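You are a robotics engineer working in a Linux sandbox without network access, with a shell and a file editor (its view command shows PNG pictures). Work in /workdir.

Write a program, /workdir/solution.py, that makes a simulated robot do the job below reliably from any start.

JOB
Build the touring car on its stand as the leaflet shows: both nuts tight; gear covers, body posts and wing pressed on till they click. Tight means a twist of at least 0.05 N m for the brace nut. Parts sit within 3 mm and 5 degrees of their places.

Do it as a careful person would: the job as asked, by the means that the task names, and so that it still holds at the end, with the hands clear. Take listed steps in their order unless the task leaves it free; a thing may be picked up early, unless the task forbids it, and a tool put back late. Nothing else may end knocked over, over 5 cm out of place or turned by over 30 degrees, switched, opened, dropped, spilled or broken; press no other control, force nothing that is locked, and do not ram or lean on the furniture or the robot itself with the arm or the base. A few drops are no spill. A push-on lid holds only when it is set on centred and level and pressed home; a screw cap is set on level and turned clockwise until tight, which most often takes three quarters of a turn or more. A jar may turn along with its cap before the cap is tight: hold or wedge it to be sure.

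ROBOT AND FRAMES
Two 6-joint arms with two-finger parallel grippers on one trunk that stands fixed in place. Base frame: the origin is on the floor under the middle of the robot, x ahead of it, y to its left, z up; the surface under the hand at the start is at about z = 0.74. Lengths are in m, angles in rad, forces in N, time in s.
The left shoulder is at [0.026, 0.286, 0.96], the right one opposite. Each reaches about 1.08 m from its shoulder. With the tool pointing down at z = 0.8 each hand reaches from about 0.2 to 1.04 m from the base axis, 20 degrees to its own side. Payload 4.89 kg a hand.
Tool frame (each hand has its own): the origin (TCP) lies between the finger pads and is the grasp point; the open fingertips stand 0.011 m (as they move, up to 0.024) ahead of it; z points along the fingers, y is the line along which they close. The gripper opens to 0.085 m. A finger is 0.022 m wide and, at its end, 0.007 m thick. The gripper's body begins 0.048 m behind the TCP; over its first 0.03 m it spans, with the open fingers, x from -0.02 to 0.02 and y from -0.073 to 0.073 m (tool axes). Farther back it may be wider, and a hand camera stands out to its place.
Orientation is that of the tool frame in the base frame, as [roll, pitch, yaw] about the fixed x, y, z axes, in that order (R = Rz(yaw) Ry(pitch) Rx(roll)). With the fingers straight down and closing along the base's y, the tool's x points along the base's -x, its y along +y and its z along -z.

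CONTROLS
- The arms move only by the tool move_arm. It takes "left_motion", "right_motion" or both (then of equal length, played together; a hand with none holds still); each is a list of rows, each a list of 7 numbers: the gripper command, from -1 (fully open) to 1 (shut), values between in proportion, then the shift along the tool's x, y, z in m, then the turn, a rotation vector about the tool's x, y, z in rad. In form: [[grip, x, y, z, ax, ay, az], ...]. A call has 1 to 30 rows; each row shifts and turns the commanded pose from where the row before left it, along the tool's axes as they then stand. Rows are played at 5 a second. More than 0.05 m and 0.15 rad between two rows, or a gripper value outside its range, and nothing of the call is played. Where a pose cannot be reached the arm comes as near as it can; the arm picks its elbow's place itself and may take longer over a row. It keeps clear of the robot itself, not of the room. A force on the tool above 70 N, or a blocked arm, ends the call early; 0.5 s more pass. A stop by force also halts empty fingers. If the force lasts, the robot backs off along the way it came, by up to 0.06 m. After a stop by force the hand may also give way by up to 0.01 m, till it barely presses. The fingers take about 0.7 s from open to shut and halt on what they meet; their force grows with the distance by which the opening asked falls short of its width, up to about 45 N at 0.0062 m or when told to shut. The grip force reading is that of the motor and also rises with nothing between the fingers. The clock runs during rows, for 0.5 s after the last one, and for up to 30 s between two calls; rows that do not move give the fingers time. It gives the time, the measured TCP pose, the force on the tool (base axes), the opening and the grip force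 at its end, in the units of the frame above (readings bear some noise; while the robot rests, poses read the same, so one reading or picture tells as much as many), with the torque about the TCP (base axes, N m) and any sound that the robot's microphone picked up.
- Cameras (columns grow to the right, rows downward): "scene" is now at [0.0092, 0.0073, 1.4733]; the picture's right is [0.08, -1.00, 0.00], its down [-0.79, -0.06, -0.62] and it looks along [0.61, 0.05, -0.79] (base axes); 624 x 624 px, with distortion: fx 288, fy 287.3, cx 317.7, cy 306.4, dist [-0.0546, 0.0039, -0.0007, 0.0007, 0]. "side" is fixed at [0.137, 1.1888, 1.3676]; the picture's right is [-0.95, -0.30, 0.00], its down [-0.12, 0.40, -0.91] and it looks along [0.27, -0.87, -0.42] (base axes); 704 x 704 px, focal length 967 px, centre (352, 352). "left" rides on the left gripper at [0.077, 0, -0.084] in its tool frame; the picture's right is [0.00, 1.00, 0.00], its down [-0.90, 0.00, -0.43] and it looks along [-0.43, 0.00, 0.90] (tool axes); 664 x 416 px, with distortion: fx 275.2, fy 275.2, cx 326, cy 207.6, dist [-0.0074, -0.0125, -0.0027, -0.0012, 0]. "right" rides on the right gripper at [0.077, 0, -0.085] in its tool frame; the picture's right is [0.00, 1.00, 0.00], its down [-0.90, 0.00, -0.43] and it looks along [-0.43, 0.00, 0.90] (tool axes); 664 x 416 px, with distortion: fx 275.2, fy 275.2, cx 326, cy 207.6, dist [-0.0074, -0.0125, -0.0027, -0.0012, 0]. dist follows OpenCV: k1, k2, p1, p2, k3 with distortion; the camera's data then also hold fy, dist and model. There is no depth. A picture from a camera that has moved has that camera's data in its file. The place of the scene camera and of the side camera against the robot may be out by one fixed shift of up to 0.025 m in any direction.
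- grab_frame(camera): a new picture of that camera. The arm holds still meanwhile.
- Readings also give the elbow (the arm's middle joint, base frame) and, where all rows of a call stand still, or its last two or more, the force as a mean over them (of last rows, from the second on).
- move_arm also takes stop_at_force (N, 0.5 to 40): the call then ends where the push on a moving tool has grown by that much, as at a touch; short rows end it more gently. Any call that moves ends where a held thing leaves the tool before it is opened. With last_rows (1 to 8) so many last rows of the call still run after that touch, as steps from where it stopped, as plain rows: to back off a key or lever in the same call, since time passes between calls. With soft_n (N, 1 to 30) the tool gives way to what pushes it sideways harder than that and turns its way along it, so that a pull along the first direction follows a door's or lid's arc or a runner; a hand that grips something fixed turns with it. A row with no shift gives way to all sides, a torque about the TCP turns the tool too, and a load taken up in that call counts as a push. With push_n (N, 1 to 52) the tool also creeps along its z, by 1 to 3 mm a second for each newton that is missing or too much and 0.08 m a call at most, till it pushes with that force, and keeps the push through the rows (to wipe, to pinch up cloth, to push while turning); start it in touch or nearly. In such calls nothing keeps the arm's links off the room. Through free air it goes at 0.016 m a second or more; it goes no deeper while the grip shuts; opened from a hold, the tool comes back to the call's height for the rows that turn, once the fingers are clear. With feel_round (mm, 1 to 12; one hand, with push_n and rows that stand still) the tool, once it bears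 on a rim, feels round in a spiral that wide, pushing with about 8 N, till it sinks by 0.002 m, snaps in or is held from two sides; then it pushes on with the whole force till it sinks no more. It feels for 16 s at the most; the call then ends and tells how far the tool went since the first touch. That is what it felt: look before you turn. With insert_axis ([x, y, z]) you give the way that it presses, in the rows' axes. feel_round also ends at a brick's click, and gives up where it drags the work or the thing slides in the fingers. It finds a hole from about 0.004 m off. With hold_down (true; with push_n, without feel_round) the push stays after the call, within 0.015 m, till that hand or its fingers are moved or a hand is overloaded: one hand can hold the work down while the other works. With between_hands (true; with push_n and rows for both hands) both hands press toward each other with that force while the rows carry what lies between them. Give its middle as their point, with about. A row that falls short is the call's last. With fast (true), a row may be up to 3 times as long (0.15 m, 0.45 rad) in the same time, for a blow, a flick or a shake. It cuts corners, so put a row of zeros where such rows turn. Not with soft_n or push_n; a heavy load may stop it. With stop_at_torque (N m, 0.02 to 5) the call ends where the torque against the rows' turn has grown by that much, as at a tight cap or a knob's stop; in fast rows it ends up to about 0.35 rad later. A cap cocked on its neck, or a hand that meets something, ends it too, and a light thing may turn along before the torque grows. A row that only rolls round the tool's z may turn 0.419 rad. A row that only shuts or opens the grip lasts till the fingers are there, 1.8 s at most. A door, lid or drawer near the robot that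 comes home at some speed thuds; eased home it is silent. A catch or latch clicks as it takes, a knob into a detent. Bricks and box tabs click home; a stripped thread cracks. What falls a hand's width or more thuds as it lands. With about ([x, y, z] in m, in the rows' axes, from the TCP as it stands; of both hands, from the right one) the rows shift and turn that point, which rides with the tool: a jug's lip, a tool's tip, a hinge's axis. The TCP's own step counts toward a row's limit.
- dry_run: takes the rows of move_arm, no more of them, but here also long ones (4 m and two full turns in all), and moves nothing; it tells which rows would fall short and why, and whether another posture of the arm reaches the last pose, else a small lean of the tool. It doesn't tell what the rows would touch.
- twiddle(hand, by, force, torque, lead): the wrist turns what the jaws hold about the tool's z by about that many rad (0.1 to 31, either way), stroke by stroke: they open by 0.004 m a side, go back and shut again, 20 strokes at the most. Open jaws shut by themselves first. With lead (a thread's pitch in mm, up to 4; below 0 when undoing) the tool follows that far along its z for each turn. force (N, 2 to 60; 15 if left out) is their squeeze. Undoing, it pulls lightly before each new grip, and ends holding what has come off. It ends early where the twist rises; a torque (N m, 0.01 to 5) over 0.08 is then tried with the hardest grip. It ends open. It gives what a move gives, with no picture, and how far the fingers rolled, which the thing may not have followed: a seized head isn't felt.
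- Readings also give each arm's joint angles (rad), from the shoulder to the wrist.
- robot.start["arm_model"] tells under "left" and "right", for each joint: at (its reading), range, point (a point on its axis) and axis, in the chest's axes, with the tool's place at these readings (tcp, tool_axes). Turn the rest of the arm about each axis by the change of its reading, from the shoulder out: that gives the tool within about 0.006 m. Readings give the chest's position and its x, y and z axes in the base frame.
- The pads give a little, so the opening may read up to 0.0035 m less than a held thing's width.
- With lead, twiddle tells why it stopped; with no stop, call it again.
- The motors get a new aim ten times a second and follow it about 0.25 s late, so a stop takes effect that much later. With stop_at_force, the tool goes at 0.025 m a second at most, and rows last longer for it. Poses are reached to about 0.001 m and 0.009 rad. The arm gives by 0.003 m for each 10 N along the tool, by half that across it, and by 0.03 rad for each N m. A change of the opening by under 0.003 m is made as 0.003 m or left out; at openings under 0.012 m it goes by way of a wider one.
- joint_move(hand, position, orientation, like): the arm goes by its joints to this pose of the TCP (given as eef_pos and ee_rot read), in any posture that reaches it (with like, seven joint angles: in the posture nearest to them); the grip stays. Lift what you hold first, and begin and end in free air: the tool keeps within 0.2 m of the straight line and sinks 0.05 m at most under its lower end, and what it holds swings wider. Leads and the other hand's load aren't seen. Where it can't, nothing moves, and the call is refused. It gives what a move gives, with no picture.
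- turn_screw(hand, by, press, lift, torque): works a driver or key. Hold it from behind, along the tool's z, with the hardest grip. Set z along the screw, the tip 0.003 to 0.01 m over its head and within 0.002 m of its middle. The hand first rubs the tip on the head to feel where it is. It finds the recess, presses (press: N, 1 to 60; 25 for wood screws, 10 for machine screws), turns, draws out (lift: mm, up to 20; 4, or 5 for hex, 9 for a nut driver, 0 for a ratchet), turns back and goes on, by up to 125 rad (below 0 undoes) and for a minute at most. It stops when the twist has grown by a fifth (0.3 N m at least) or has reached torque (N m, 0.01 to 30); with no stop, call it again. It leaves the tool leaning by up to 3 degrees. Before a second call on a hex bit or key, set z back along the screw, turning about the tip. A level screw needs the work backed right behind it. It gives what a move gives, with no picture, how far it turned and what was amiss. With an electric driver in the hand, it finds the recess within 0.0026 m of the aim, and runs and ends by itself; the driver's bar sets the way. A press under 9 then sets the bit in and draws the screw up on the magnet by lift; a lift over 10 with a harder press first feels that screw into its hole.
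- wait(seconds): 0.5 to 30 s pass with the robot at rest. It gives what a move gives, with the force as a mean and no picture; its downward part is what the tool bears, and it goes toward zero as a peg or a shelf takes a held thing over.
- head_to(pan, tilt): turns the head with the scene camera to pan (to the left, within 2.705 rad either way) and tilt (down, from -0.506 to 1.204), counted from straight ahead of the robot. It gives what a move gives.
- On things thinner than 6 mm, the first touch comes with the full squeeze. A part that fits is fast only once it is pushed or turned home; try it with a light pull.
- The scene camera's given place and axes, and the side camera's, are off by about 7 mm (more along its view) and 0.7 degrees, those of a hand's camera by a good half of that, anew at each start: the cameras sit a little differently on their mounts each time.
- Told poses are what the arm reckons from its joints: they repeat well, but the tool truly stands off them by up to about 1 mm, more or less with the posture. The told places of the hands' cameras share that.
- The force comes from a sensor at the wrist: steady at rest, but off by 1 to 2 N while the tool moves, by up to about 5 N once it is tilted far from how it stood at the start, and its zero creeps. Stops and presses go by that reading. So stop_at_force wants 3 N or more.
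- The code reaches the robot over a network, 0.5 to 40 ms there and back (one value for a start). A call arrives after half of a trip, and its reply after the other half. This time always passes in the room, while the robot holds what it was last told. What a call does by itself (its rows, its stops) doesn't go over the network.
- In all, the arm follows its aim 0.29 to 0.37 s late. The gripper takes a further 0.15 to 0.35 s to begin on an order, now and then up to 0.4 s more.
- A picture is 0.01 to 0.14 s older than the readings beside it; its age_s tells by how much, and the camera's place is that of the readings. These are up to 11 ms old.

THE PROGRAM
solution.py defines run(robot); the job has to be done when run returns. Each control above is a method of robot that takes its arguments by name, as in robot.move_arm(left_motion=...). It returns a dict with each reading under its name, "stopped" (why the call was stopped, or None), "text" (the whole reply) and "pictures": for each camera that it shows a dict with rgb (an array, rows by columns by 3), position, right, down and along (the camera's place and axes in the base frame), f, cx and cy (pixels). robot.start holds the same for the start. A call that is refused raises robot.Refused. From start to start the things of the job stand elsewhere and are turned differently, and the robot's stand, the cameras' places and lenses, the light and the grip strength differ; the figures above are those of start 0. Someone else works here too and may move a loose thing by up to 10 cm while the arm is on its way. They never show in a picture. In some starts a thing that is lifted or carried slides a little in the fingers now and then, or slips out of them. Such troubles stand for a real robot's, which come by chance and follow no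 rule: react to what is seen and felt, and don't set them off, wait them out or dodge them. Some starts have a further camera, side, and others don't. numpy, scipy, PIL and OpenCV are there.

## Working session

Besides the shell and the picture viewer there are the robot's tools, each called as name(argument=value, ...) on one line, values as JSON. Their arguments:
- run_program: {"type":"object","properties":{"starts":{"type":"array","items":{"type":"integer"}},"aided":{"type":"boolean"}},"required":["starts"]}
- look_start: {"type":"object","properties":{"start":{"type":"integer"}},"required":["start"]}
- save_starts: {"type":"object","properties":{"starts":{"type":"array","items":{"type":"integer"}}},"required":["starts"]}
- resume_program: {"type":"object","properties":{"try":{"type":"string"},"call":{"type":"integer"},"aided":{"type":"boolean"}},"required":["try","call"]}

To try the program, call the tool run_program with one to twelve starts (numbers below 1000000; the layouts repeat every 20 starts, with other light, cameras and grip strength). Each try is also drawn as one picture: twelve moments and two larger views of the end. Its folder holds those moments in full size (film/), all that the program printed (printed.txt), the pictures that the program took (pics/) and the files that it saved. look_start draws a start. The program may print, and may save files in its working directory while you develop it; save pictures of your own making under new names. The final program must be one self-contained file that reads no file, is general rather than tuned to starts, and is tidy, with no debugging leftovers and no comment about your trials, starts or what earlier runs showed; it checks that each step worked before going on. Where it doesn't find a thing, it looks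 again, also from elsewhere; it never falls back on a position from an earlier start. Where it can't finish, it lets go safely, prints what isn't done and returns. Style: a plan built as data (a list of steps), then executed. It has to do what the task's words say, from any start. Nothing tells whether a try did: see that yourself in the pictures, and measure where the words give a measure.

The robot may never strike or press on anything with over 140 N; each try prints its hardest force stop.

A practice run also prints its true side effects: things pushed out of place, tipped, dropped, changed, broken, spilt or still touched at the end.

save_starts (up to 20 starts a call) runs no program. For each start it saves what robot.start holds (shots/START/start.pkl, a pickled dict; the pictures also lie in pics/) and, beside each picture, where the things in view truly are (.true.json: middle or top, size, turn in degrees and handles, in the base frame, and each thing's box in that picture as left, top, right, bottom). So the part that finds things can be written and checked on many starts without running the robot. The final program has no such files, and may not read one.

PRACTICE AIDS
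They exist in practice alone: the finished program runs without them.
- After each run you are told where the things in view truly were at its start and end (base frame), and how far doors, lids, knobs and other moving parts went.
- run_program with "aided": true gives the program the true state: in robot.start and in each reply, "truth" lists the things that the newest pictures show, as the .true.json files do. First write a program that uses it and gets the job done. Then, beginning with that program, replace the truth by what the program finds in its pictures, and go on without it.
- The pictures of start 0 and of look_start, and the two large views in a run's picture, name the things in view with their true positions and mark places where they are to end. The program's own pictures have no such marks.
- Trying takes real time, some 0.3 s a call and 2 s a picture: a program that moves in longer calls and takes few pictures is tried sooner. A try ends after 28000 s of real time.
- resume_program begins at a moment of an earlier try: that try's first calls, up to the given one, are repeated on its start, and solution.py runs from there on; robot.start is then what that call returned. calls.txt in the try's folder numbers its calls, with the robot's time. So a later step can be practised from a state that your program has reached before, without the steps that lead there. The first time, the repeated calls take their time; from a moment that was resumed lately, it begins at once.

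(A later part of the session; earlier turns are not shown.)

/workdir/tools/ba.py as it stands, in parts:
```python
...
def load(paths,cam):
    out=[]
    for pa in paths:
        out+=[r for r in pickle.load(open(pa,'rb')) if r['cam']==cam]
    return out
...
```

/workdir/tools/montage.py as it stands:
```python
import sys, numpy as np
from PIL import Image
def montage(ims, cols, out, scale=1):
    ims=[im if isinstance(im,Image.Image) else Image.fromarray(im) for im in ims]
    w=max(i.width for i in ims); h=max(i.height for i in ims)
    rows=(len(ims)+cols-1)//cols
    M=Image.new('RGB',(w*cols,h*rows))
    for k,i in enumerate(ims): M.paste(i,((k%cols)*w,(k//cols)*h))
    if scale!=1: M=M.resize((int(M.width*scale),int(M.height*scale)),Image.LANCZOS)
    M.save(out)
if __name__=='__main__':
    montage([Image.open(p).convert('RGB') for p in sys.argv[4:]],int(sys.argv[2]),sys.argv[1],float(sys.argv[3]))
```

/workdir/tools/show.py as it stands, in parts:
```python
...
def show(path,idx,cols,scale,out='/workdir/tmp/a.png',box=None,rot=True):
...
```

```bash
cd /workdir; cat tools/dev.py tools/show.py tools/ortho.py tmp/f1.py tmp/f2.py; cat src/e3.py; ls start0/pics shots/0 shots/0/pics; cat shots/0/pics/000_scene.true.json | head -c 2500
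```

```text
import sys,pickle,time
sys.path.insert(0,'/workdir/tools')
from PIL import Image, ImageDraw
from montage import montage
from show import bright
def loadsrc(*names):
    exec('\n'.join(open(f'/workdir/src/{n}.py').read() for n in names),sys._getframe(1).f_globals)
def overlay(g,view,items,scale=3,box=None,rot=True,col=(0,255,255)):
    np=g['np']
    im=Image.fromarray(bright(view.rgb)); im=im.resize((im.width*scale,im.height*scale),Image.BICUBIC); d=ImageDraw.Draw(im); allp=[]
    for shape,pose in items:
        local=g['inverse'](view.pose)@pose
        idx=shape.edges_seen(g['inverse'](local)[:3,3]); px=view.project(g['moved'](local,shape.points[idx])); allp.append(px)
        for u,v in (px+0.5)*scale: d.rectangle([u-0.7,v-0.7,u+0.2,v+0.2],fill=col)
    if isinstance(box,(int,float)):
        p=np.vstack(allp); c=(p.min(0)+p.max(0))/2; box=(c[0]-box,c[1]-box*.8,c[0]+box,c[1]+box*.8)
    if box is not None: im=im.crop([int(b*scale) for b in box])
    return im.rotate(180) if rot else im
def plane_offsets(g,shape,obs,reach=1.5):
    """obs: list of (pose, view); prints how far each solid's faces should move"""
    np=g['np']; n=len(shape.planes); rows=[];ys=[];ws=[]
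    import scipy.sparse as sp
    I=[];J=[];V=[];k=0
    for pose,v in obs:
        r=g['edge_rows'](shape,pose,v,reach); A,w,s,idx=r[:4]
        ok=shape.owner[idx]>=0; A,w,s,idx=A[ok],w[ok],s[ok],idx[ok]
        M=np.stack([shape.normals_a[idx],shape.normals_b[idx],shape.tangents[idx]],1)
        c=np.einsum('ni,nij->nj',A[:,:3],np.linalg.inv(M))[:,:2]
        for q in range(2): I.append(k+np.arange(len(idx))); J.append(shape.plane_ids[idx,q]); V.append(c[:,q])
        k+=len(idx); ys.append(w); ws.append(s*s/(s*s+100))
    A=sp.csr_matrix((np.concatenate(V),(np.concatenate(I),np.concatenate(J))),shape=(k,n)); y=np.concatenate(ys); w0=np.concatenate(ws)
    fp=list(shape.first_plane)+[n]; B=[];lab=[]
    for si in range(len(shape.solids)):
        N=shape.planes[fp[si]:fp[si+1],:3]
        if len(N)>20:
            ax=[a for a in range(3) if np.ptp(np.unique(shape.solids[si].corners[:,a].round(3)))>0 and len(np.unique(shape.solids[si].corners[:,a].round(3)))<7][0]
            side=np.abs(N[:,ax])<0.99
            cols=[(f'c{"xyz"[a]}',N[:,a]*side) for a in range(3) if a!=ax]+[('dia',side*0.5),('lo',-1.0*(N[:,ax]<-.99)),('hi',1.0*(N[:,ax]>.99))]
        else:
            cols=[]
            for q,nn in enumerate(N):
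                a=np.abs(nn).argmax(); e=np.zeros(len(N))
                if abs(nn[a])>.999: e[q]=np.sign(nn[a]); cols.append((f'{"xyz"[a]}={-shape.planes[fp[si]+q,3]*np.sign(nn[a]):.1f}',e))
                else: e[q]=1; cols.append((f'n{nn.round(1)}',e))
            cols.sort(key=lambda c:c[0])
        for l,e in cols:
            b=np.zeros(n); b[fp[si]:fp[si+1]]=e; B.append(b); lab.append((si,l))
    A=A@sp.csr_matrix(np.array(B).T); x=np.zeros(A.shape[1])
    for it in range(6):
        w=w0/(1+((y-A@x)/0.7)**2)**2; H=(A.T@sp.diags(w)@A).toarray(); x=np.linalg.solve(H+20*np.eye(len(x)),A.T@(w*y))
    for si,s in enumerate(shape.solids):
        t=' '.join(f'{l}:{x[q]:+.2f}' for q,(sj,l) in enumerate(lab) if sj==si and H[q,q]>60)
        if t: print(si,s.colour,s.corners.mean(0).round(1),t)
import pickle,sys,numpy as np
sys.path.insert(0,'/workdir/tools')
from montage import montage
from PIL import Image, ImageDraw
def bright(a,g=0.7,k=1.15):
    return (np.clip(a.astype(float)/255*k,0,1)**g*255).astype(np.uint8)
def show(path,idx,cols,scale,out='/workdir/tmp/a.png',box=None,rot=True):
    L=pickle.load(open(path,'rb'))
    ims=[]
    for i in idx:
        a=bright(L[i]['pic']['rgb'])
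        im=Image.fromarray(a)
        if box: im=im.crop(box)
        if rot: im=im.rotate(180)
        im=im.resize((int(im.width*scale),int(im.height*scale)),Image.LANCZOS)
        ImageDraw.Draw(im).text((4,4),f"{i} {L[i]['tag']}",fill=(255,255,0))
        ims.append(im)
    montage(ims,cols,out)
if __name__=='__main__':
    show(sys.argv[1],eval(sys.argv[2]),int(sys.argv[3]),float(sys.argv[4]),box=eval(sys.argv[5]) if len(sys.argv)>5 else None,out=sys.argv[6] if len(sys.argv)>6 else '/workdir/tmp/a.png')
import pickle,sys,numpy as np,cv2
sys.path.insert(0,'/workdir/tools')
from scipy.spatial.transform import Rotation as Rot
from PIL import Image, ImageDraw
from show import bright
from montage import montage
HE={'left':(np.radians([0.263,0.213,0.416]),np.array([3.01,1.9,4.5])/1e3),'right':(np.radians([0.114,0.05,0.227]),np.array([-2.35,-2.48,-3.02])/1e3)}
def campose(r):
    p=r['pic']; R=np.array([p['right'],p['down'],p['along']]).T; U,_,Vt=np.linalg.svd(R); R=U@Vt
    w,t=HE[r['cam']]
    return R@Rot.from_rotvec(w).as_matrix(),np.array(p['position'])+R@t
def proj(r,P):
    p=r['pic']; R,T=campose(r); q=(P-T)@R; x=q[...,0]/q[...,2]; y=q[...,1]/q[...,2]; r2=x*x+y*y
    k1,k2,p1,p2,_=p['dist']; d=1+k1*r2+k2*r2*r2
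    u=p['f']*(x*d+2*p1*x*y+p2*(r2+2*x*x))+p['cx']; v=p['fy']*(y*d+p1*(r2+2*y*y)+2*p2*x*y)+p['cy']
    bad=(q[...,2]<0.01)|(r2>2.4); u[bad]=-9
    return u,v
CAR=np.array([[0,1,0],[-1,0,0],[0,0,1.]])
def ortho(recs,org,Rm,ax,val,ur,vr,s=6,step=10):
    ua,va={'z':(0,1),'y':(0,2),'x':(1,2)}[ax]; wa=3-ua-va
    U,V=np.meshgrid(ur[0]+(np.arange(int((ur[1]-ur[0])*s))+.5)/s,vr[1]-(np.arange(int((vr[1]-vr[0])*s))+.5)/s)
    P=np.zeros(U.shape+(3,)); P[...,ua]=U;P[...,va]=V;P[...,wa]=val
    P=P/1e3@Rm.T+org; st=[]
    for r in recs:
        u,v=proj(r,P); im=cv2.remap(r['pic']['rgb'],u.astype(np.float32),v.astype(np.float32),cv2.INTER_CUBIC).astype(np.float32)
        bad=(u<0)|(u>663)|(v<0)|(v>415)|((v>255)&(np.abs(u-326)>75))|(v>390)
        if len(recs)>1: im[bad]=np.nan
        st.append(im)
    a=np.nan_to_num(np.nanmedian(st,axis=0)) if len(st)>1 else st[0]
    im=Image.fromarray(bright(a)); d=ImageDraw.Draw(im)
    for g in np.arange(np.ceil(ur[0]/step)*step,ur[1],step):
        d.text(((g-ur[0])*s+1,1),f'{g:.0f}',fill=(255,0,255))
        for h in np.arange(np.ceil(vr[0]/step)*step,vr[1],step):
            x,y=(g-ur[0])*s,(vr[1]-h)*s; d.line([x-2,y,x+2,y],fill=(0,255,255)); d.line([x,y-2,x,y+2],fill=(0,255,255))
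    for h in np.arange(np.ceil(vr[0]/step)*step,vr[1],step): d.text((1,(vr[1]-h)*s-5),f'{h:.0f}',fill=(255,0,255))
    d.text((30,14),f'{ax}={val}',fill=(255,255,0))
    return im
def tri(obs):
    A=np.zeros((3,3));b=np.zeros(3)
    for r,u,v in obs:
        p=r['pic']; K=np.array([[p['f'],0,p['cx']],[0,p['fy'],p['cy']],[0,0,1]])
        n=cv2.undistortPoints(np.array([[[u,v]]],float),K,np.array(p['dist']))[0,0]; R,T=campose(r); d=R@[*n,1]; d/=np.linalg.norm(d)
        M=np.eye(3)-np.outer(d,d); A+=M; b+=M@T
    return np.linalg.solve(A,b)
L4=pickle.load(open('/workdir/runs/004_start16/log.pkl','rb')); L5=pickle.load(open('/workdir/runs/005_start16/log.pkl','rb'))
ORG=np.array([0.682,-0.108,0.748])
import sys; sys.path.insert(0,'/workdir/tools')
from dev import *
loadsrc('a_geom','t_view','t_chassis')
import ortho
t=time.time(); ch=Shape(chassis_solids(),spacing=2); print(time.time()-t,len(ch.points),len(ch.planes))
def mk(r):
    v=View(r['pic']); w,t=ortho.HE[r['cam']]; v.pose=nudged(v.told,np.r_[t*1e3,w]); v.open[245:,:255]=0; v.open[245:,400:]=0; v.open[385:]=0; v.rec=r; return v
V=[mk(r) for r in ortho.L4[15:]+ortho.L5[98:]]
P=pose_of(ortho.ORG*1e3,ortho.CAR)
obs=[]
t=time.time()
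for v in V:
    p,info,s=fit(ch,P,[v],reaches=(3,2,1.5)); obs.append((p,v))
print((time.time()-t)/len(V))
O=np.array([offset(P,p) for p,v in obs]); print(np.median(O,0),O.std(0))
plane_offsets(globals(),ch,obs)
montage([overlay(globals(),obs[i][1],[(ch,obs[i][0])],box=(20,80,644,300)) for i in (8,28,70)],1,'tmp/a.png')
pickle.dump([(p,v.rec['tag']) for p,v in obs],open('tmp/obs.pkl','wb'))
import sys; sys.path.insert(0,'/workdir/tools')
from dev import *
loadsrc('a_geom','t_view','t_parts')
import ortho
def mk(r):
    v=View(r['pic']); w,t=ortho.HE[r['cam']]; v.pose=nudged(v.told,np.r_[t*1e3,w]); v.open[245:,:255]=0; v.open[245:,400:]=0; v.open[385:]=0; v.rec=r; return v
L5=ortho.L5; L4=ortho.L4
def P(x,y,z,yaw,tilt=0,roll=0): return pose_of((x,y,z),Rotation.from_euler('xyz',[roll,tilt,yaw],degrees=True).as_matrix())
def tag(t): return [r for r in L5 if r['tag'].startswith(t)]
J=dict(battery=(P(485,182,748,-90),tag('battery')),brace=(P(459,48,752,153,8),tag('brace')),servo=(P(462.5,-90.5,748,80),[L5[i] for i in (4,7,16,28,32)]),
 esc=(P(731,85,748,-7),[L4[i] for i in (20,21,32,33,44,45,56,70,83)]),receiver=(P(757,-110,748,-153),[L4[i] for i in (42,48,84,85,86,87,79,80)]),
 motor=(P(484,-236,765,-90),tag('motor')),axle=(P(673,229,778,-89),tag('axle')),shaft=(P(484,-376,769,-90),tag('shaft')),deck=(P(552,-108,756,-90),tag('deck')),
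 bumper=(P(552.4,124,748,0),tag('bumper')),nut=(P(581,-484,740,0),tag('nut')),cover=(P(653,-497,745,92,-9),tag('cover')),post=(P(473.5,261,754.5,-70,90),tag('post')),wing=(P(549,-341,748,0),tag('wing')))
ims=[]
for n in sys.argv[1:]:
    sh=SH[n](); p,recs=J[n]; V=[mk(r) for r in recs]
    p,info,s=fit(sh,p,V,reaches=(8,6,4,3,2,2,2))
    print('==',n,p[:3,3].round(1),Rotation.from_matrix(p[:3,:3]).as_euler('xyz',degrees=True).round(1),round(s,2))
    obs=[(fit(sh,p,[v],reaches=(2,1.5),spread=(.06,.06,.06,.0004,.0004,.0004))[0],v) for v in V]
    plane_offsets(globals(),sh,obs,2)
    for k in np.linspace(0,len(V)-1,4).astype(int): ims.append(overlay(globals(),V[k],[(sh,obs[k][0])],scale=4,box=max(30,min(sh.radius*2.4,110))).resize((480,384),Image.LANCZOS))
montage(ims,4,'tmp/a.png')
def run(robot):
    e = Ex(robot)
    e.go('right', [0.4, -0.78, 1.15], DOWN)
    P = [('post', [0.479, 0.246, 0.754]), ('battery', [0.485, 0.182, 0.757]), ('bumper', [0.55, 0.124, 0.756]), ('brace', [0.459, 0.048, 0.758]),
         ('servo', [0.462, -0.093, 0.764]), ('motor', [0.484, -0.241, 0.765])]
    h = 'left'
    e.go(h, [0.5, 0.2, 0.9], DOWN)
    k = 0
    for az, el in [(0, 65), (0, 10), (80, 60), (140, 35), (60, 15), (-80, 60), (-170, 55)]:
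        if az == -80: view(e, h, e.pose(h)[0] - [0, 0, 0.05], 0, 25, 0.15, 'via')
        for n, c in (P if k % 2 == 0 else P[::-1]):
            view(e, h, c, az, el, 0.125, n, 0.80)
        k += 1
    e.go(h, e.pose(h)[0] + [0, 0, 0.06], None)
    for az, el in [(-170, 55), (-90, 60), (-90, 10), (0, 60), (0, 10), (90, 60)]:
        view(e, h, [0.673, 0.229, 0.778], az, el, 0.14, 'axle', 0.835)
    for az, el in [(90, 30), (0, 30)]:
        for y in (0.0, -0.108, -0.22):
            view(e, h, [0.552, y, 0.762], az, el, 0.125, 'deck', 0.80)
    e.go(h, e.pose(h)[0] + [0, 0, 0.15], None)
    e.go(h, [0.4, 0.6, 1.1], DOWN)
    h = 'right'
    e.go(h, [0.5, -0.4, 0.92], DOWN)
    P = [('motor', [0.484, -0.241, 0.765]), ('shaft', [0.484, -0.33, 0.769]), ('shaft2', [0.484, -0.43, 0.769]), ('wing', [0.55, -0.36, 0.76]), ('nut', [0.581, -0.484, 0.746]), ('cover', [0.653, -0.497, 0.751])]
    k = 0
    for az, el in [(0, 68), (0, 10), (80, 65), (170, 50), (60, 15), (-80, 60), (-140, 45)]:
        if az == -80: view(e, h, e.pose(h)[0] - [0, 0, 0.05], 0, 25, 0.15, 'via')
        for n, c in (P if k % 2 == 0 else P[::-1]):
            view(e, h, c, az, el, 0.125, n, 0.83 if n == 'cover' else 0.805)
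        k += 1
    e.go(h, e.pose(h)[0] + [0, 0, 0.06], None)
    for az, el in [(-150, 40), (-90, 55), (0, 55), (0, 20), (60, 50), (110, 55), (170, 40)]:
        for y in (-0.25, -0.15):
            view(e, h, [0.682, y, 0.78], az, el, 0.13, 'chassis')
    e.save()
shots/0:
pics
start.pkl

shots/0/pics:
000_left.json
000_left.png
000_left.true.json
000_right.json
000_right.png
000_right.true.json
000_scene.json
000_scene.png
000_scene.true.json
000_side.json
000_side.png
000_side.true.json

start0/pics:
000_left.json
000_left.png
000_right.json
000_right.png
000_scene.json
000_scene.png
000_side.json
000_side.png
{"time_s": 0.0, "things": [{"name": "drive battery", "centre": [0.435, 0.382, 0.757], "size": [0.072, 0.03, 0.019], "yaw": -90.0, "tilt": 0, "foot_top_z": [0.748, 0.767], "box": [179, 327, 209, 341]}, {"name": "battery brace", "centre": [0.408, 0.295, 0.759], "size": [0.108, 0.014, 0.012], "yaw": 144.0, "tilt": 12, "foot_top_z": [0.743, 0.774], "box": [206, 329, 237, 360]}, {"name": "receiver", "centre": [0.573, 0.195, 0.756], "size": [0.02, 0.026, 0.016], "yaw": -167.0, "tilt": 0, "foot_top_z": [0.748, 0.764], "box": [263, 297, 271, 305]}, {"name": "steering servo", "centre": [0.455, 0.095, 0.764], "size": [0.023, 0.032, 0.033], "yaw": -114.0, "tilt": 0, "foot_top_z": [0.748, 0.781], "box": [288, 326, 301, 342]}, {"name": "speed control", "centre": [0.413, 0.142, 0.758], "size": [0.03, 0.026, 0.02], "yaw": 163.0, "tilt": 0, "foot_top_z": [0.748, 0.768], "box": [268, 339, 283, 354]}, {"name": "drive motor", "centre": [0.434, -0.041, 0.765], "size": [0.054, 0.028, 0.028], "yaw": -90.0, "tilt": 4, "foot_top_z": [0.75, 0.78], "box": [332, 337, 352, 347]}, {"name": "wheel axle", "centre": [0.632, 0.333, 0.778], "size": [0.061, 0.166, 0.061], "yaw": -90.0, "tilt": 3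, "foot_top_z": [0.746, 0.81], "box": [211, 256, 242, 304]}, {"name": "wheel axle", "centre": [0.632, -0.151, 0.778], "size": [0.061, 0.166, 0.061], "yaw": -90.0, "tilt": 3, "foot_top_z": [0.746, 0.81], "box": [367, 264, 390, 314]}, {"name": "drive shaft", "centre": [0.434, -0.176, 0.769], "size": [0.172, 0.037, 0.037], "yaw": -90.0, "tilt": 15, "foot_top_z": [0.746, 0.792], "box": [360, 338, 423, 353]}, {"name": "top deck", "centre": [0.502, 0.092, 0.762], "size": [0.28, 0.022, 0.013], "yaw": -90.0, "tilt": 0, "foot_top_z": [0.756, 0.769], "box": [250, 315, 344, 327]}, {"name": "foam bumper", "centre": [0.499, 0.324, 0.756], "size": [0.027, 0.092, 0.016], "yaw": 0.0, "tilt": 0, "foot_top_z": [0.748, 0.764], "box": [205, 311, 236, 322]}, {"name": "brace nut", "centre": [0.352, 0.43, 0.748], "size": [0.016, 0.016, 0.013], "yaw": -33.0, "tilt": 90, "foot_top_z": [0.738, 0.757], "box": [165, 357, 172, 363]}, {"name": "brace nut", "centre": [0.668, -0.321, 0.746], "size": [0.016, 0.016, 0.013], "yaw": -15.0, "tilt": 0, "foot_top_z": [0.74, 0.753]}, {"name": "gear cover", "centre": [0.508, 0.421, 0.755], "size": [0.052, 0.04, 0.013], "yaw": -62.0, "tilt": 0, "foot_top_z": [0.748, 0.761], "box": [180, 305, 201, 322]}, {"name": "gear cover", "centre": [0.612, -0.294, 0.751], "size": [0.052, 0.04, 0.013], "y
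```

View /workdir/start0/pics/000_scene.png

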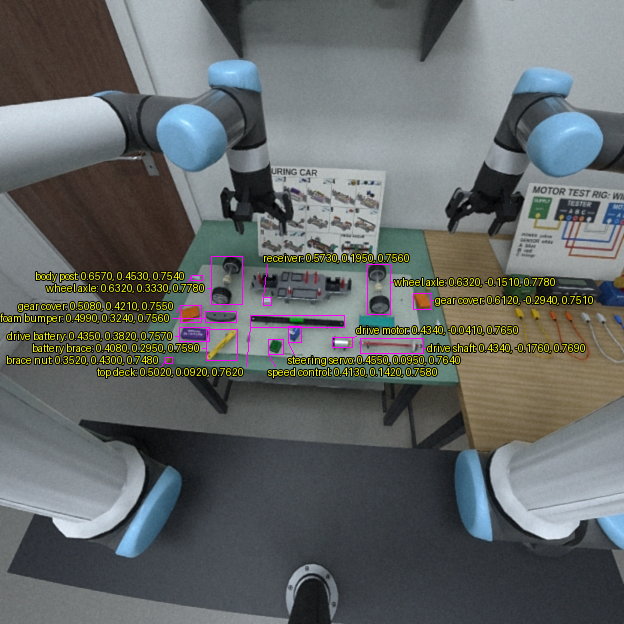

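View /workdir/start0/pics/000_side.png

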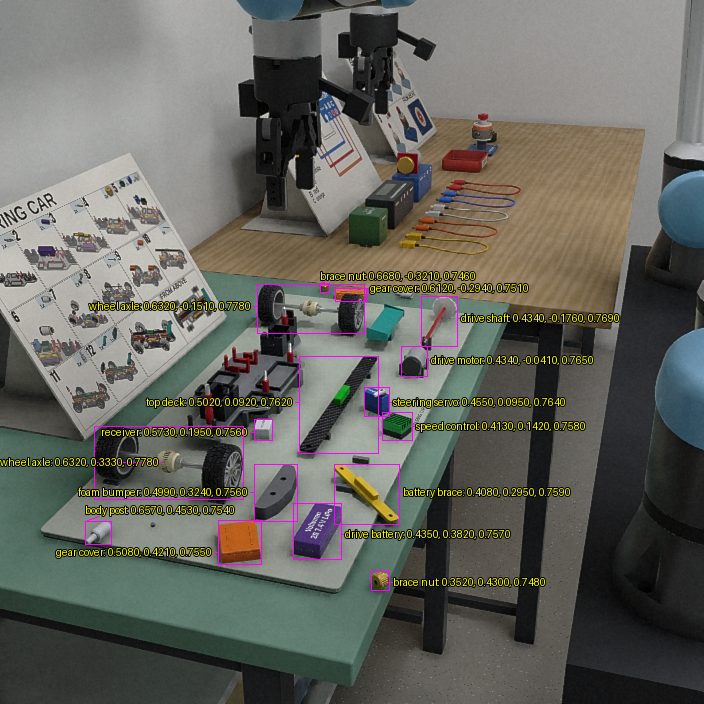

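```bash
cd /workdir; python3 tmp/f2.py battery esc receiver motor
```

```text
== battery [485.6 181.2 747.6] [  2.   -0.2 -90.1] 0.4
0 purple [0.  0.  9.5] x=-36.0:+0.23 x=36.0:-0.23 y=-15.0:+0.07 y=15.0:-0.17 z=19.0:+0.13
== esc [730.8  84.5 749. ] [-0.2  0.5 -7.5] 0.37
0 black [0. 0. 4.] x=-15.0:+0.32 x=15.0:-0.06 y=-13.0:+0.08 y=13.0:-0.24 z=-0.0:-0.30 z=8.0:-0.06
1 green [ 0.  0. 14.] x=-15.0:+0.13 x=15.0:-0.12 y=-13.0:+0.17 y=13.0:-0.41 z=20.0:-0.42 z=8.0:-0.10
== receiver [ 756.9 -110.7  747.1] [  -0.9   -1.1 -152.5] 0.39
0 white [0. 0. 8.] x=-10.0:+0.09 x=10.0:-0.09 y=-13.0:+0.14 y=13.0:-0.16 z=16.0:+0.02
== motor [ 484.3 -237.   765. ] [ -5.2  -0.2 -90.3] 0.34
0 black [-18.5  -0.   -0. ] cy:-0.02 cz:-0.05 dia:-0.12 lo:+0.01 hi:+0.23
1 steel [ 3.5 -0.  -0. ] cy:+0.00 cz:+0.07 dia:-0.06 lo:+0.25 hi:-0.21
3 brass [29. -0. -0.] cy:+0.05 cz:+0.01 dia:-0.04 lo:-0.21 hi:-0.25
```

View /workdir/tmp/a.png

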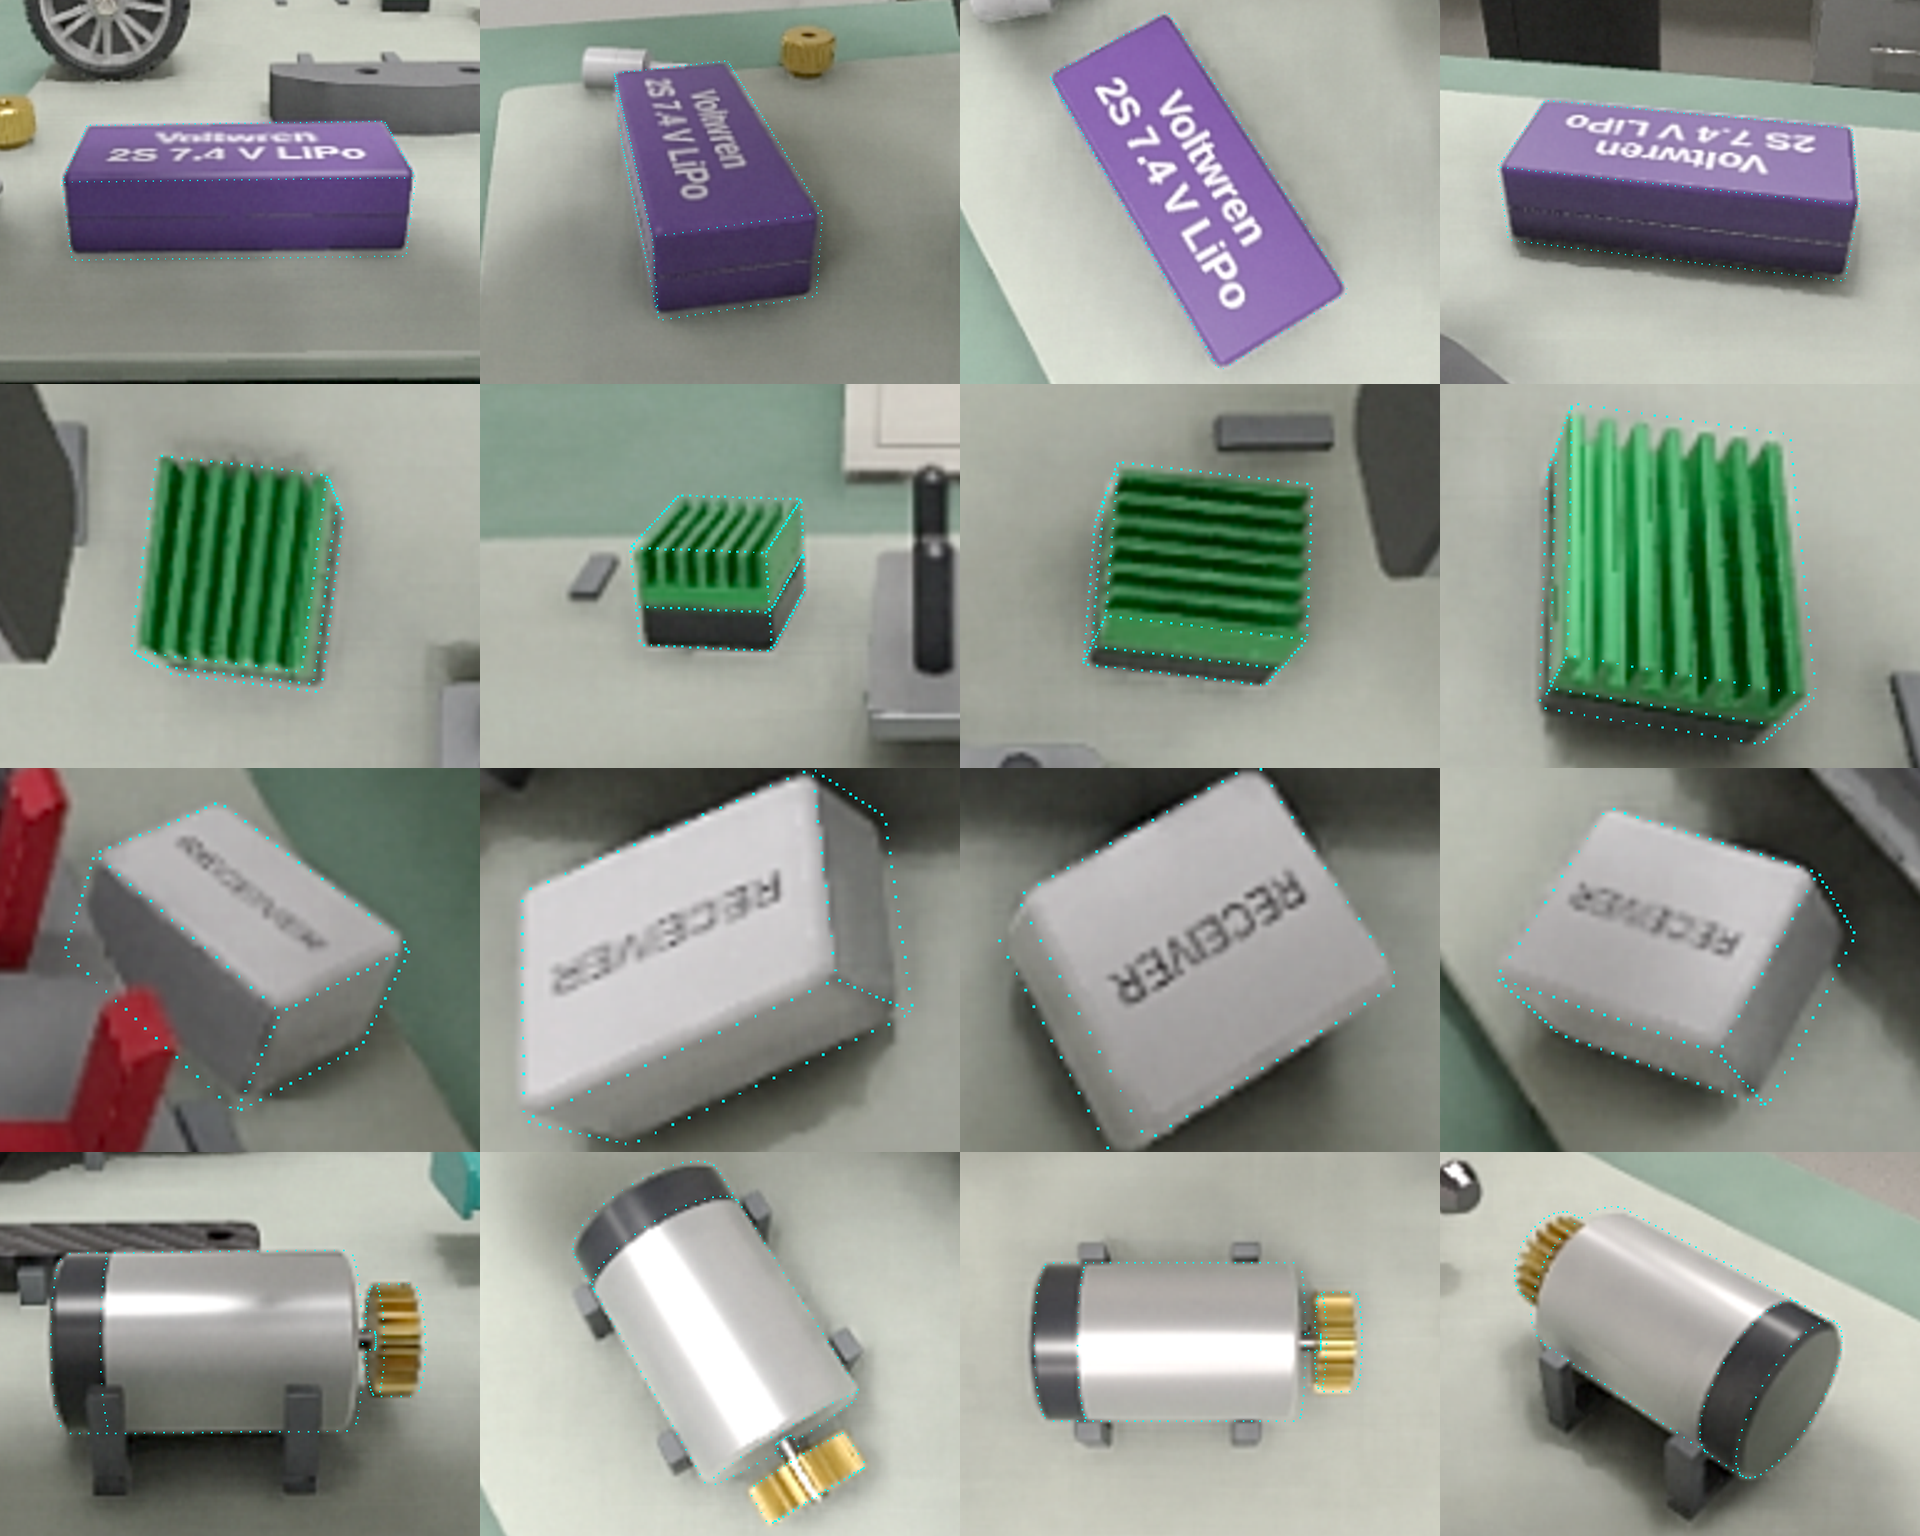

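```bash
cd /workdir; sed -i 's/post=(P(473.5,261,754.5,-70,90)/post=(P(466,254,754.5,-32,90)/' tmp/f2.py; python3 - <<'E'
import json
t=json.load(open('/workdir/shots/16/pics/000_scene.true.json'))
for x in t['things']: print(x['name'],x['centre'],x['yaw'],x['tilt'],x['foot_top_z'])
E
python3 tmp/f2.py axle shaft deck bumper cover post
```

```text
drive battery [0.485, 0.182, 0.757] -90.0 0 [0.748, 0.767]
battery brace [0.459, 0.048, 0.758] 153.0 10 [0.743, 0.773]
receiver [0.757, -0.11, 0.756] -153.0 0 [0.748, 0.764]
steering servo [0.462, -0.093, 0.764] 80.0 0 [0.748, 0.781]
speed control [0.731, 0.085, 0.758] -7.0 0 [0.748, 0.768]
drive motor [0.484, -0.241, 0.765] -90.0 3 [0.75, 0.78]
wheel axle [0.673, 0.229, 0.778] -89.0 116 [0.738, 0.819]
wheel axle [0.731, -0.375, 0.778] -2.0 4 [0.746, 0.81]
drive shaft [0.484, -0.376, 0.769] -90.0 15 [0.746, 0.792]
top deck [0.552, -0.108, 0.762] -90.0 0 [0.756, 0.769]
foam bumper [0.55, 0.124, 0.756] 0.0 0 [0.748, 0.764]
brace nut [0.534, 0.249, 0.754] 101.0 0 [0.748, 0.761]
brace nut [0.581, -0.484, 0.746] 30.0 0 [0.74, 0.753]
gear cover [0.787, 0.237, 0.753] -165.0 12 [0.74, 0.766]
gear cover [0.653, -0.497, 0.751] 92.0 9 [0.74, 0.762]
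body post [0.479, 0.246, 0.754] 70.0 90 [0.747, 0.762]
== axle [673.  228.3 777.9] [  0.2   3.2 -88.7] 0.25
0 cream [-0.  0. -0.] cx:-0.03 lo:+0.05 hi:-0.05
1 cream [-0.   7.8 -0. ] cx:-0.07 cz:+0.24 lo:-0.03 hi:+0.03
2 steel [-0. 14. -0.] cx:+0.02
3 steel [-0.  37.5 -0. ] cx:+0.09 cz:+0.18 dia:+0.01
4 black [-0. 70. -0.] cx:-0.11 cz:-0.18 dia:+0.12 lo:-0.05 hi:+0.05
5 cream [-0.  -7.8 -0. ] cx:-0.04 lo:+0.06
7 steel [ -0.  -37.5  -0. ] cx:+0.00 cz:+0.07 dia:-0.03
8 black [ -0. -70.  -0.] cx:+0.03 cz:-0.09 dia:-0.09 lo:-0.04 hi:+0.05
== shaft [ 484.4 -376.4  768.8] [ -5.5  -0.  -90. ] 0.41
0 red [-10.  -0.  -0.] cy:+0.01 cz:+0.05 dia:-0.34 lo:-0.24 hi:+0.19
1 white [59. -0. -0.] cy:-0.04 cz:+0.05 dia:-0.09 lo:+0.11 hi:-0.20
2 red [69. -0. -0.] cy:-0.03 cz:+0.03 hi:+0.08
3 steel [78.5 -0.  -0. ] cy:-0.06 cz:+0.03 lo:+0.02
4 grey [83. -0. -0.] cy:-0.03 cz:-0.05 dia:+0.25 lo:-0.25 hi:-0.15
5 steel [-78.5  -0.   -0. ] cy:-0.02 cz:+0.01 dia:-0.16 lo:+0.21 hi:-0.02
6 grey [-83.  -0.  -0.] cy:-0.01 cz:+0.03 dia:+0.24 lo:+0.08 hi:+0.21
== deck [ 552.2 -108.7  755.8] [ -0.6  -0.2 -90. ] 0.49
0 black [0.  0.  1.5] y=-11.0:-0.01 y=11.0:-0.01 z=-0.0:+0.25 z=3.0:-0.07
1 green [0. 0. 8.] y=-4.5:-0.06 y=4.5:+0.22 z=13.0:-0.16
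== bumper [552.5 123.2 748.1] [ 0.1 -0.5 -0.1] 0.45
0 grey [-0.8  0.   8. ] n[ 0.7 -0.7  0. ]:+0.13 n[-0.6  0.8 -0. ]:+0.03 n[-0.9  0.5  0. ]:+0.05 n[-0.9 -0.5 -0. ]:+0.02 n[-1.   0.1  0. ]:-0.41 n[-1.  -0.1 -0. ]:-0.34 n[0.7 0.7 0. ]:+0.22 x=11.0:-0.10 y=-46.0:+0.06 y=46.0:-0.14 z=0.0:+0.12 z=16.0:-0.07
== cover [ 653.3 -496.2  744.3] [-1.2 -9.  92.5] 0.46
0 orange [0.  0.  6.2] x=-26.0:+0.42 x=26.0:-0.23 y=-20.0:+0.30 y=20.0:-0.22 z=-0.0:-0.23 z=12.5:+0.12
== post [464.5 250.8 754.6] [ -90.8   83.2 -111.2] 0.42
0 white [-0. -0. 13.] cx:-0.05 cy:-0.02 dia:-0.20 lo:+0.23 hi:+0.11
1 white [-0. -0. 26.] cx:+0.01 cy:-0.00 dia:+0.00 hi:-0.32
```

View /workdir/tmp/a.png

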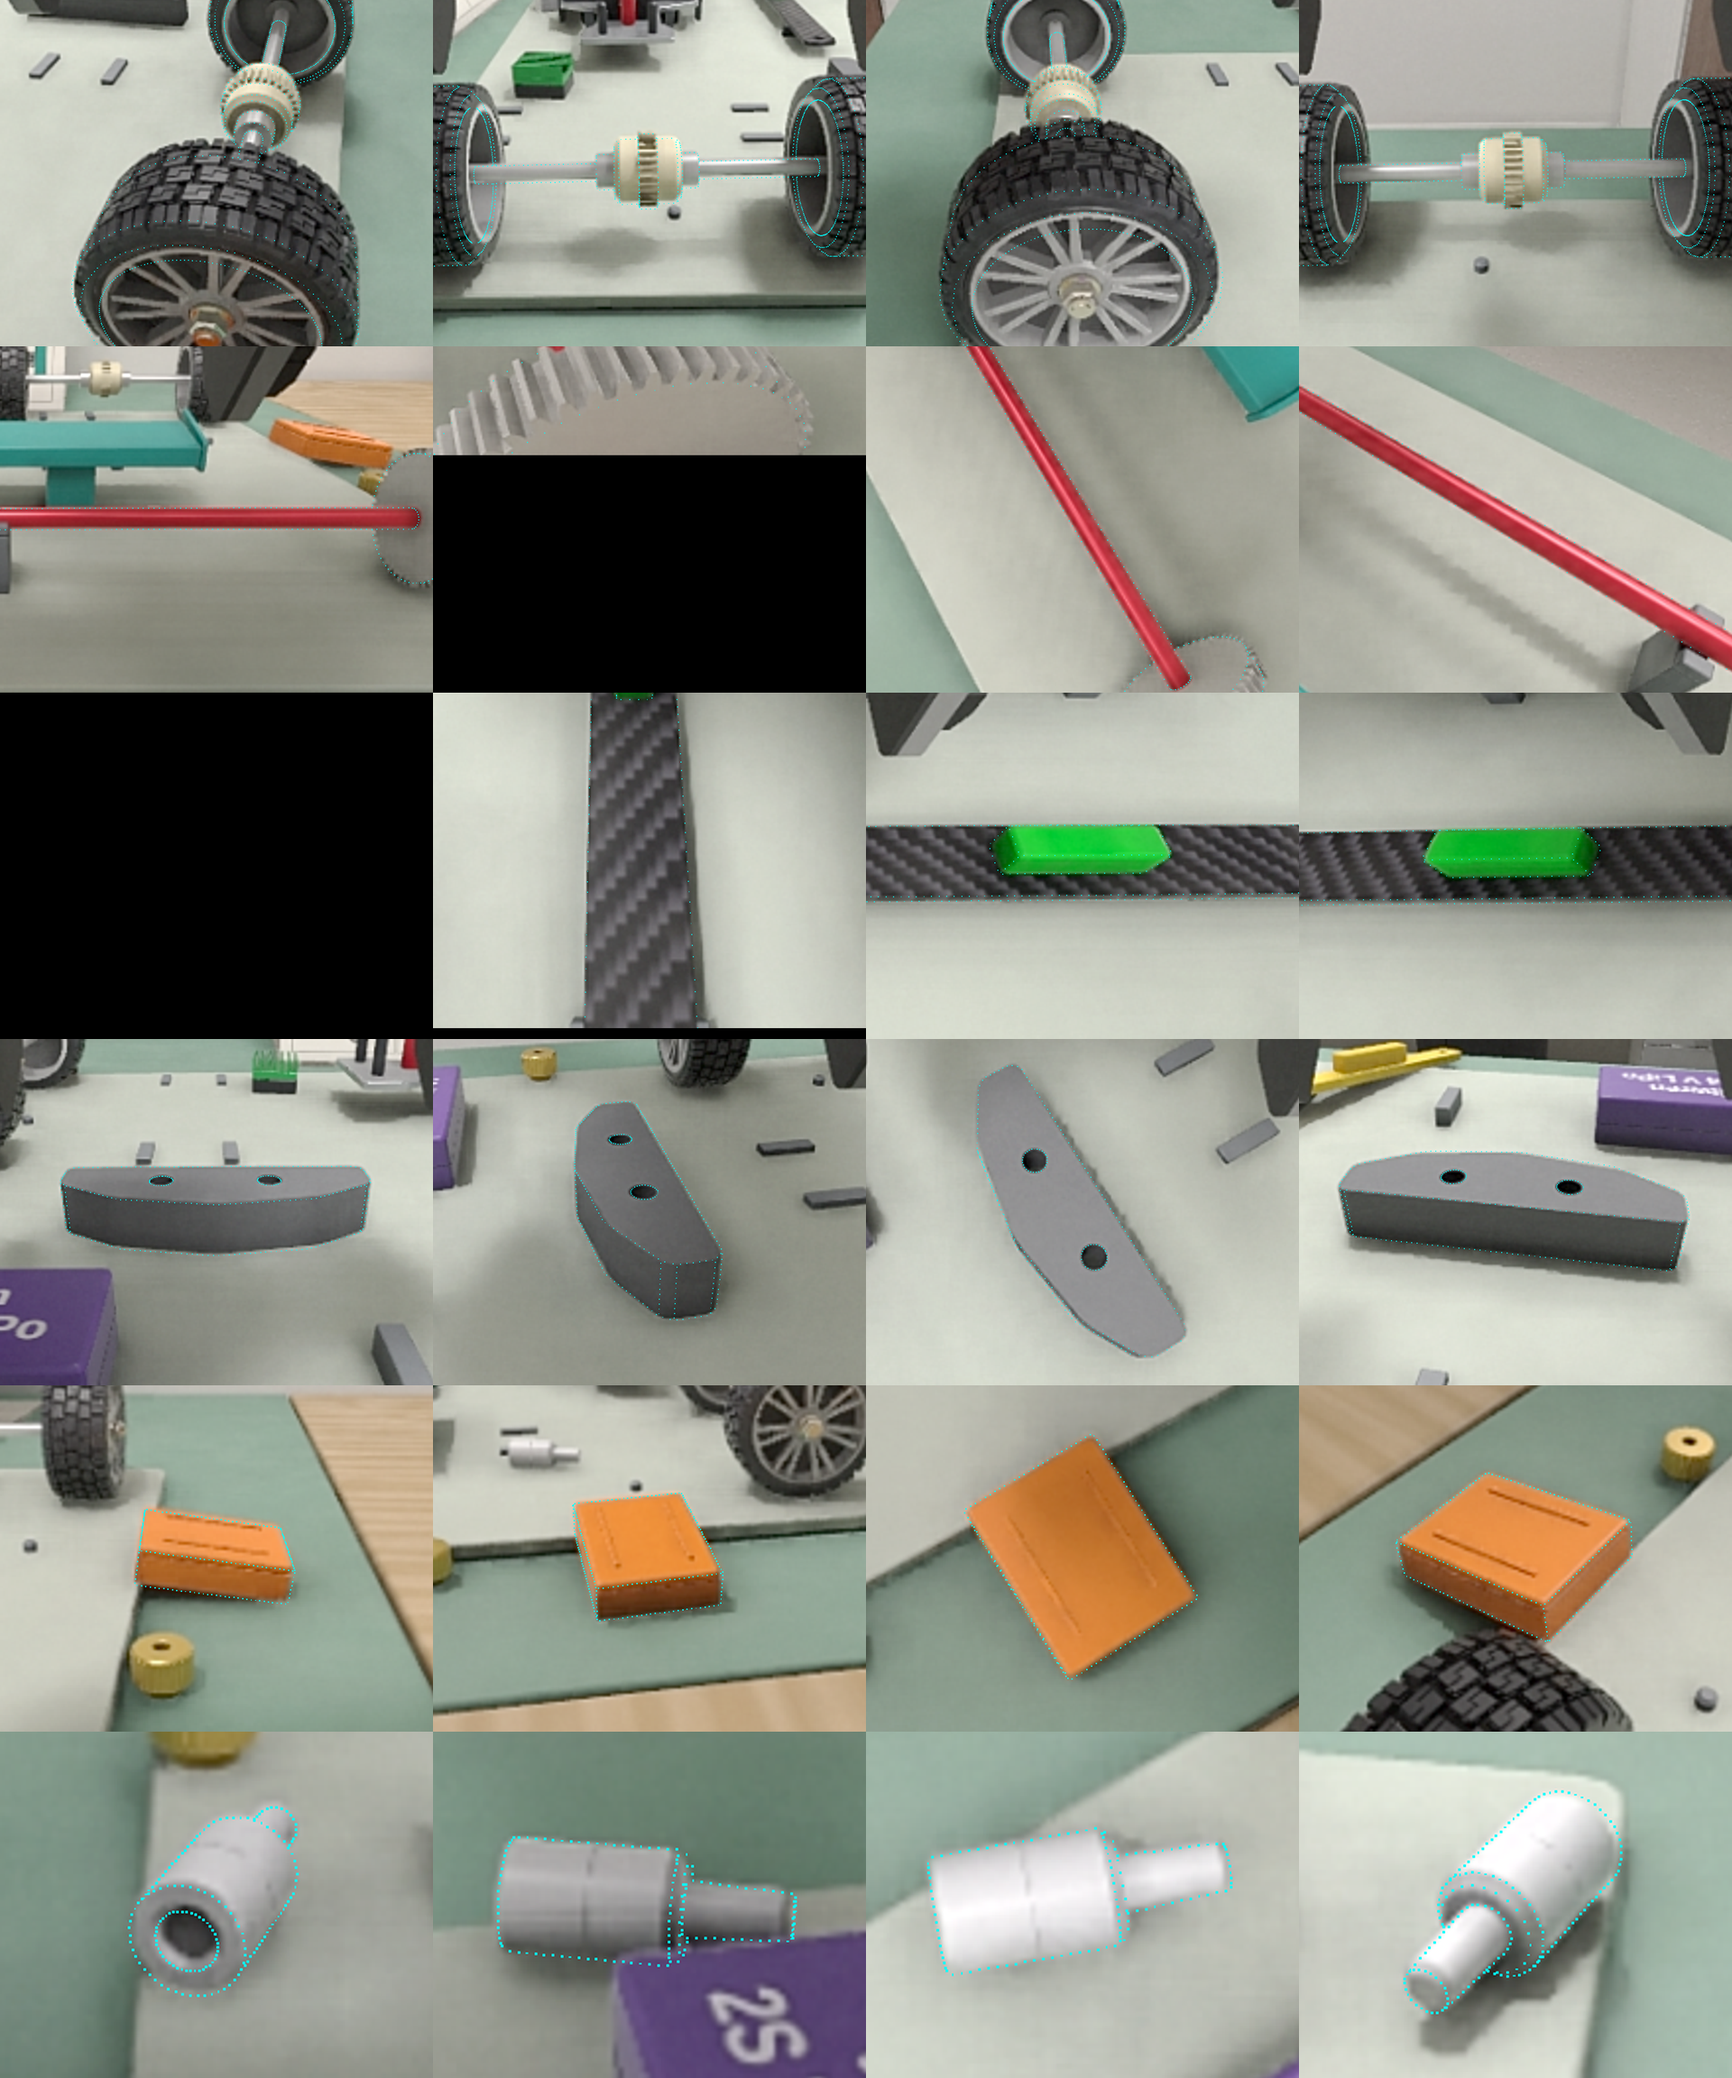

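```bash
cd /workdir; python3 - <<'E'
import sys; sys.path.insert(0,'tools')
from ortho import *
W=[(i,r) for i,r in enumerate(L5) if r['tag'].startswith('wing')]
print([(i,r['tag']) for i,r in W])
from show import show
show('runs/005_start16/log.pkl',[i for i,r in W]+[57],3,2.0,box=(166,90,486,300))
E
```

```text
[(58, 'wing az0 el68'), (63, 'wing az0 el10'), (70, 'wing az80 el65'), (75, 'wing az170 el50'), (82, 'wing az60 el15'), (88, 'wing az-80 el60'), (95, 'wing az-140 el45')]
```

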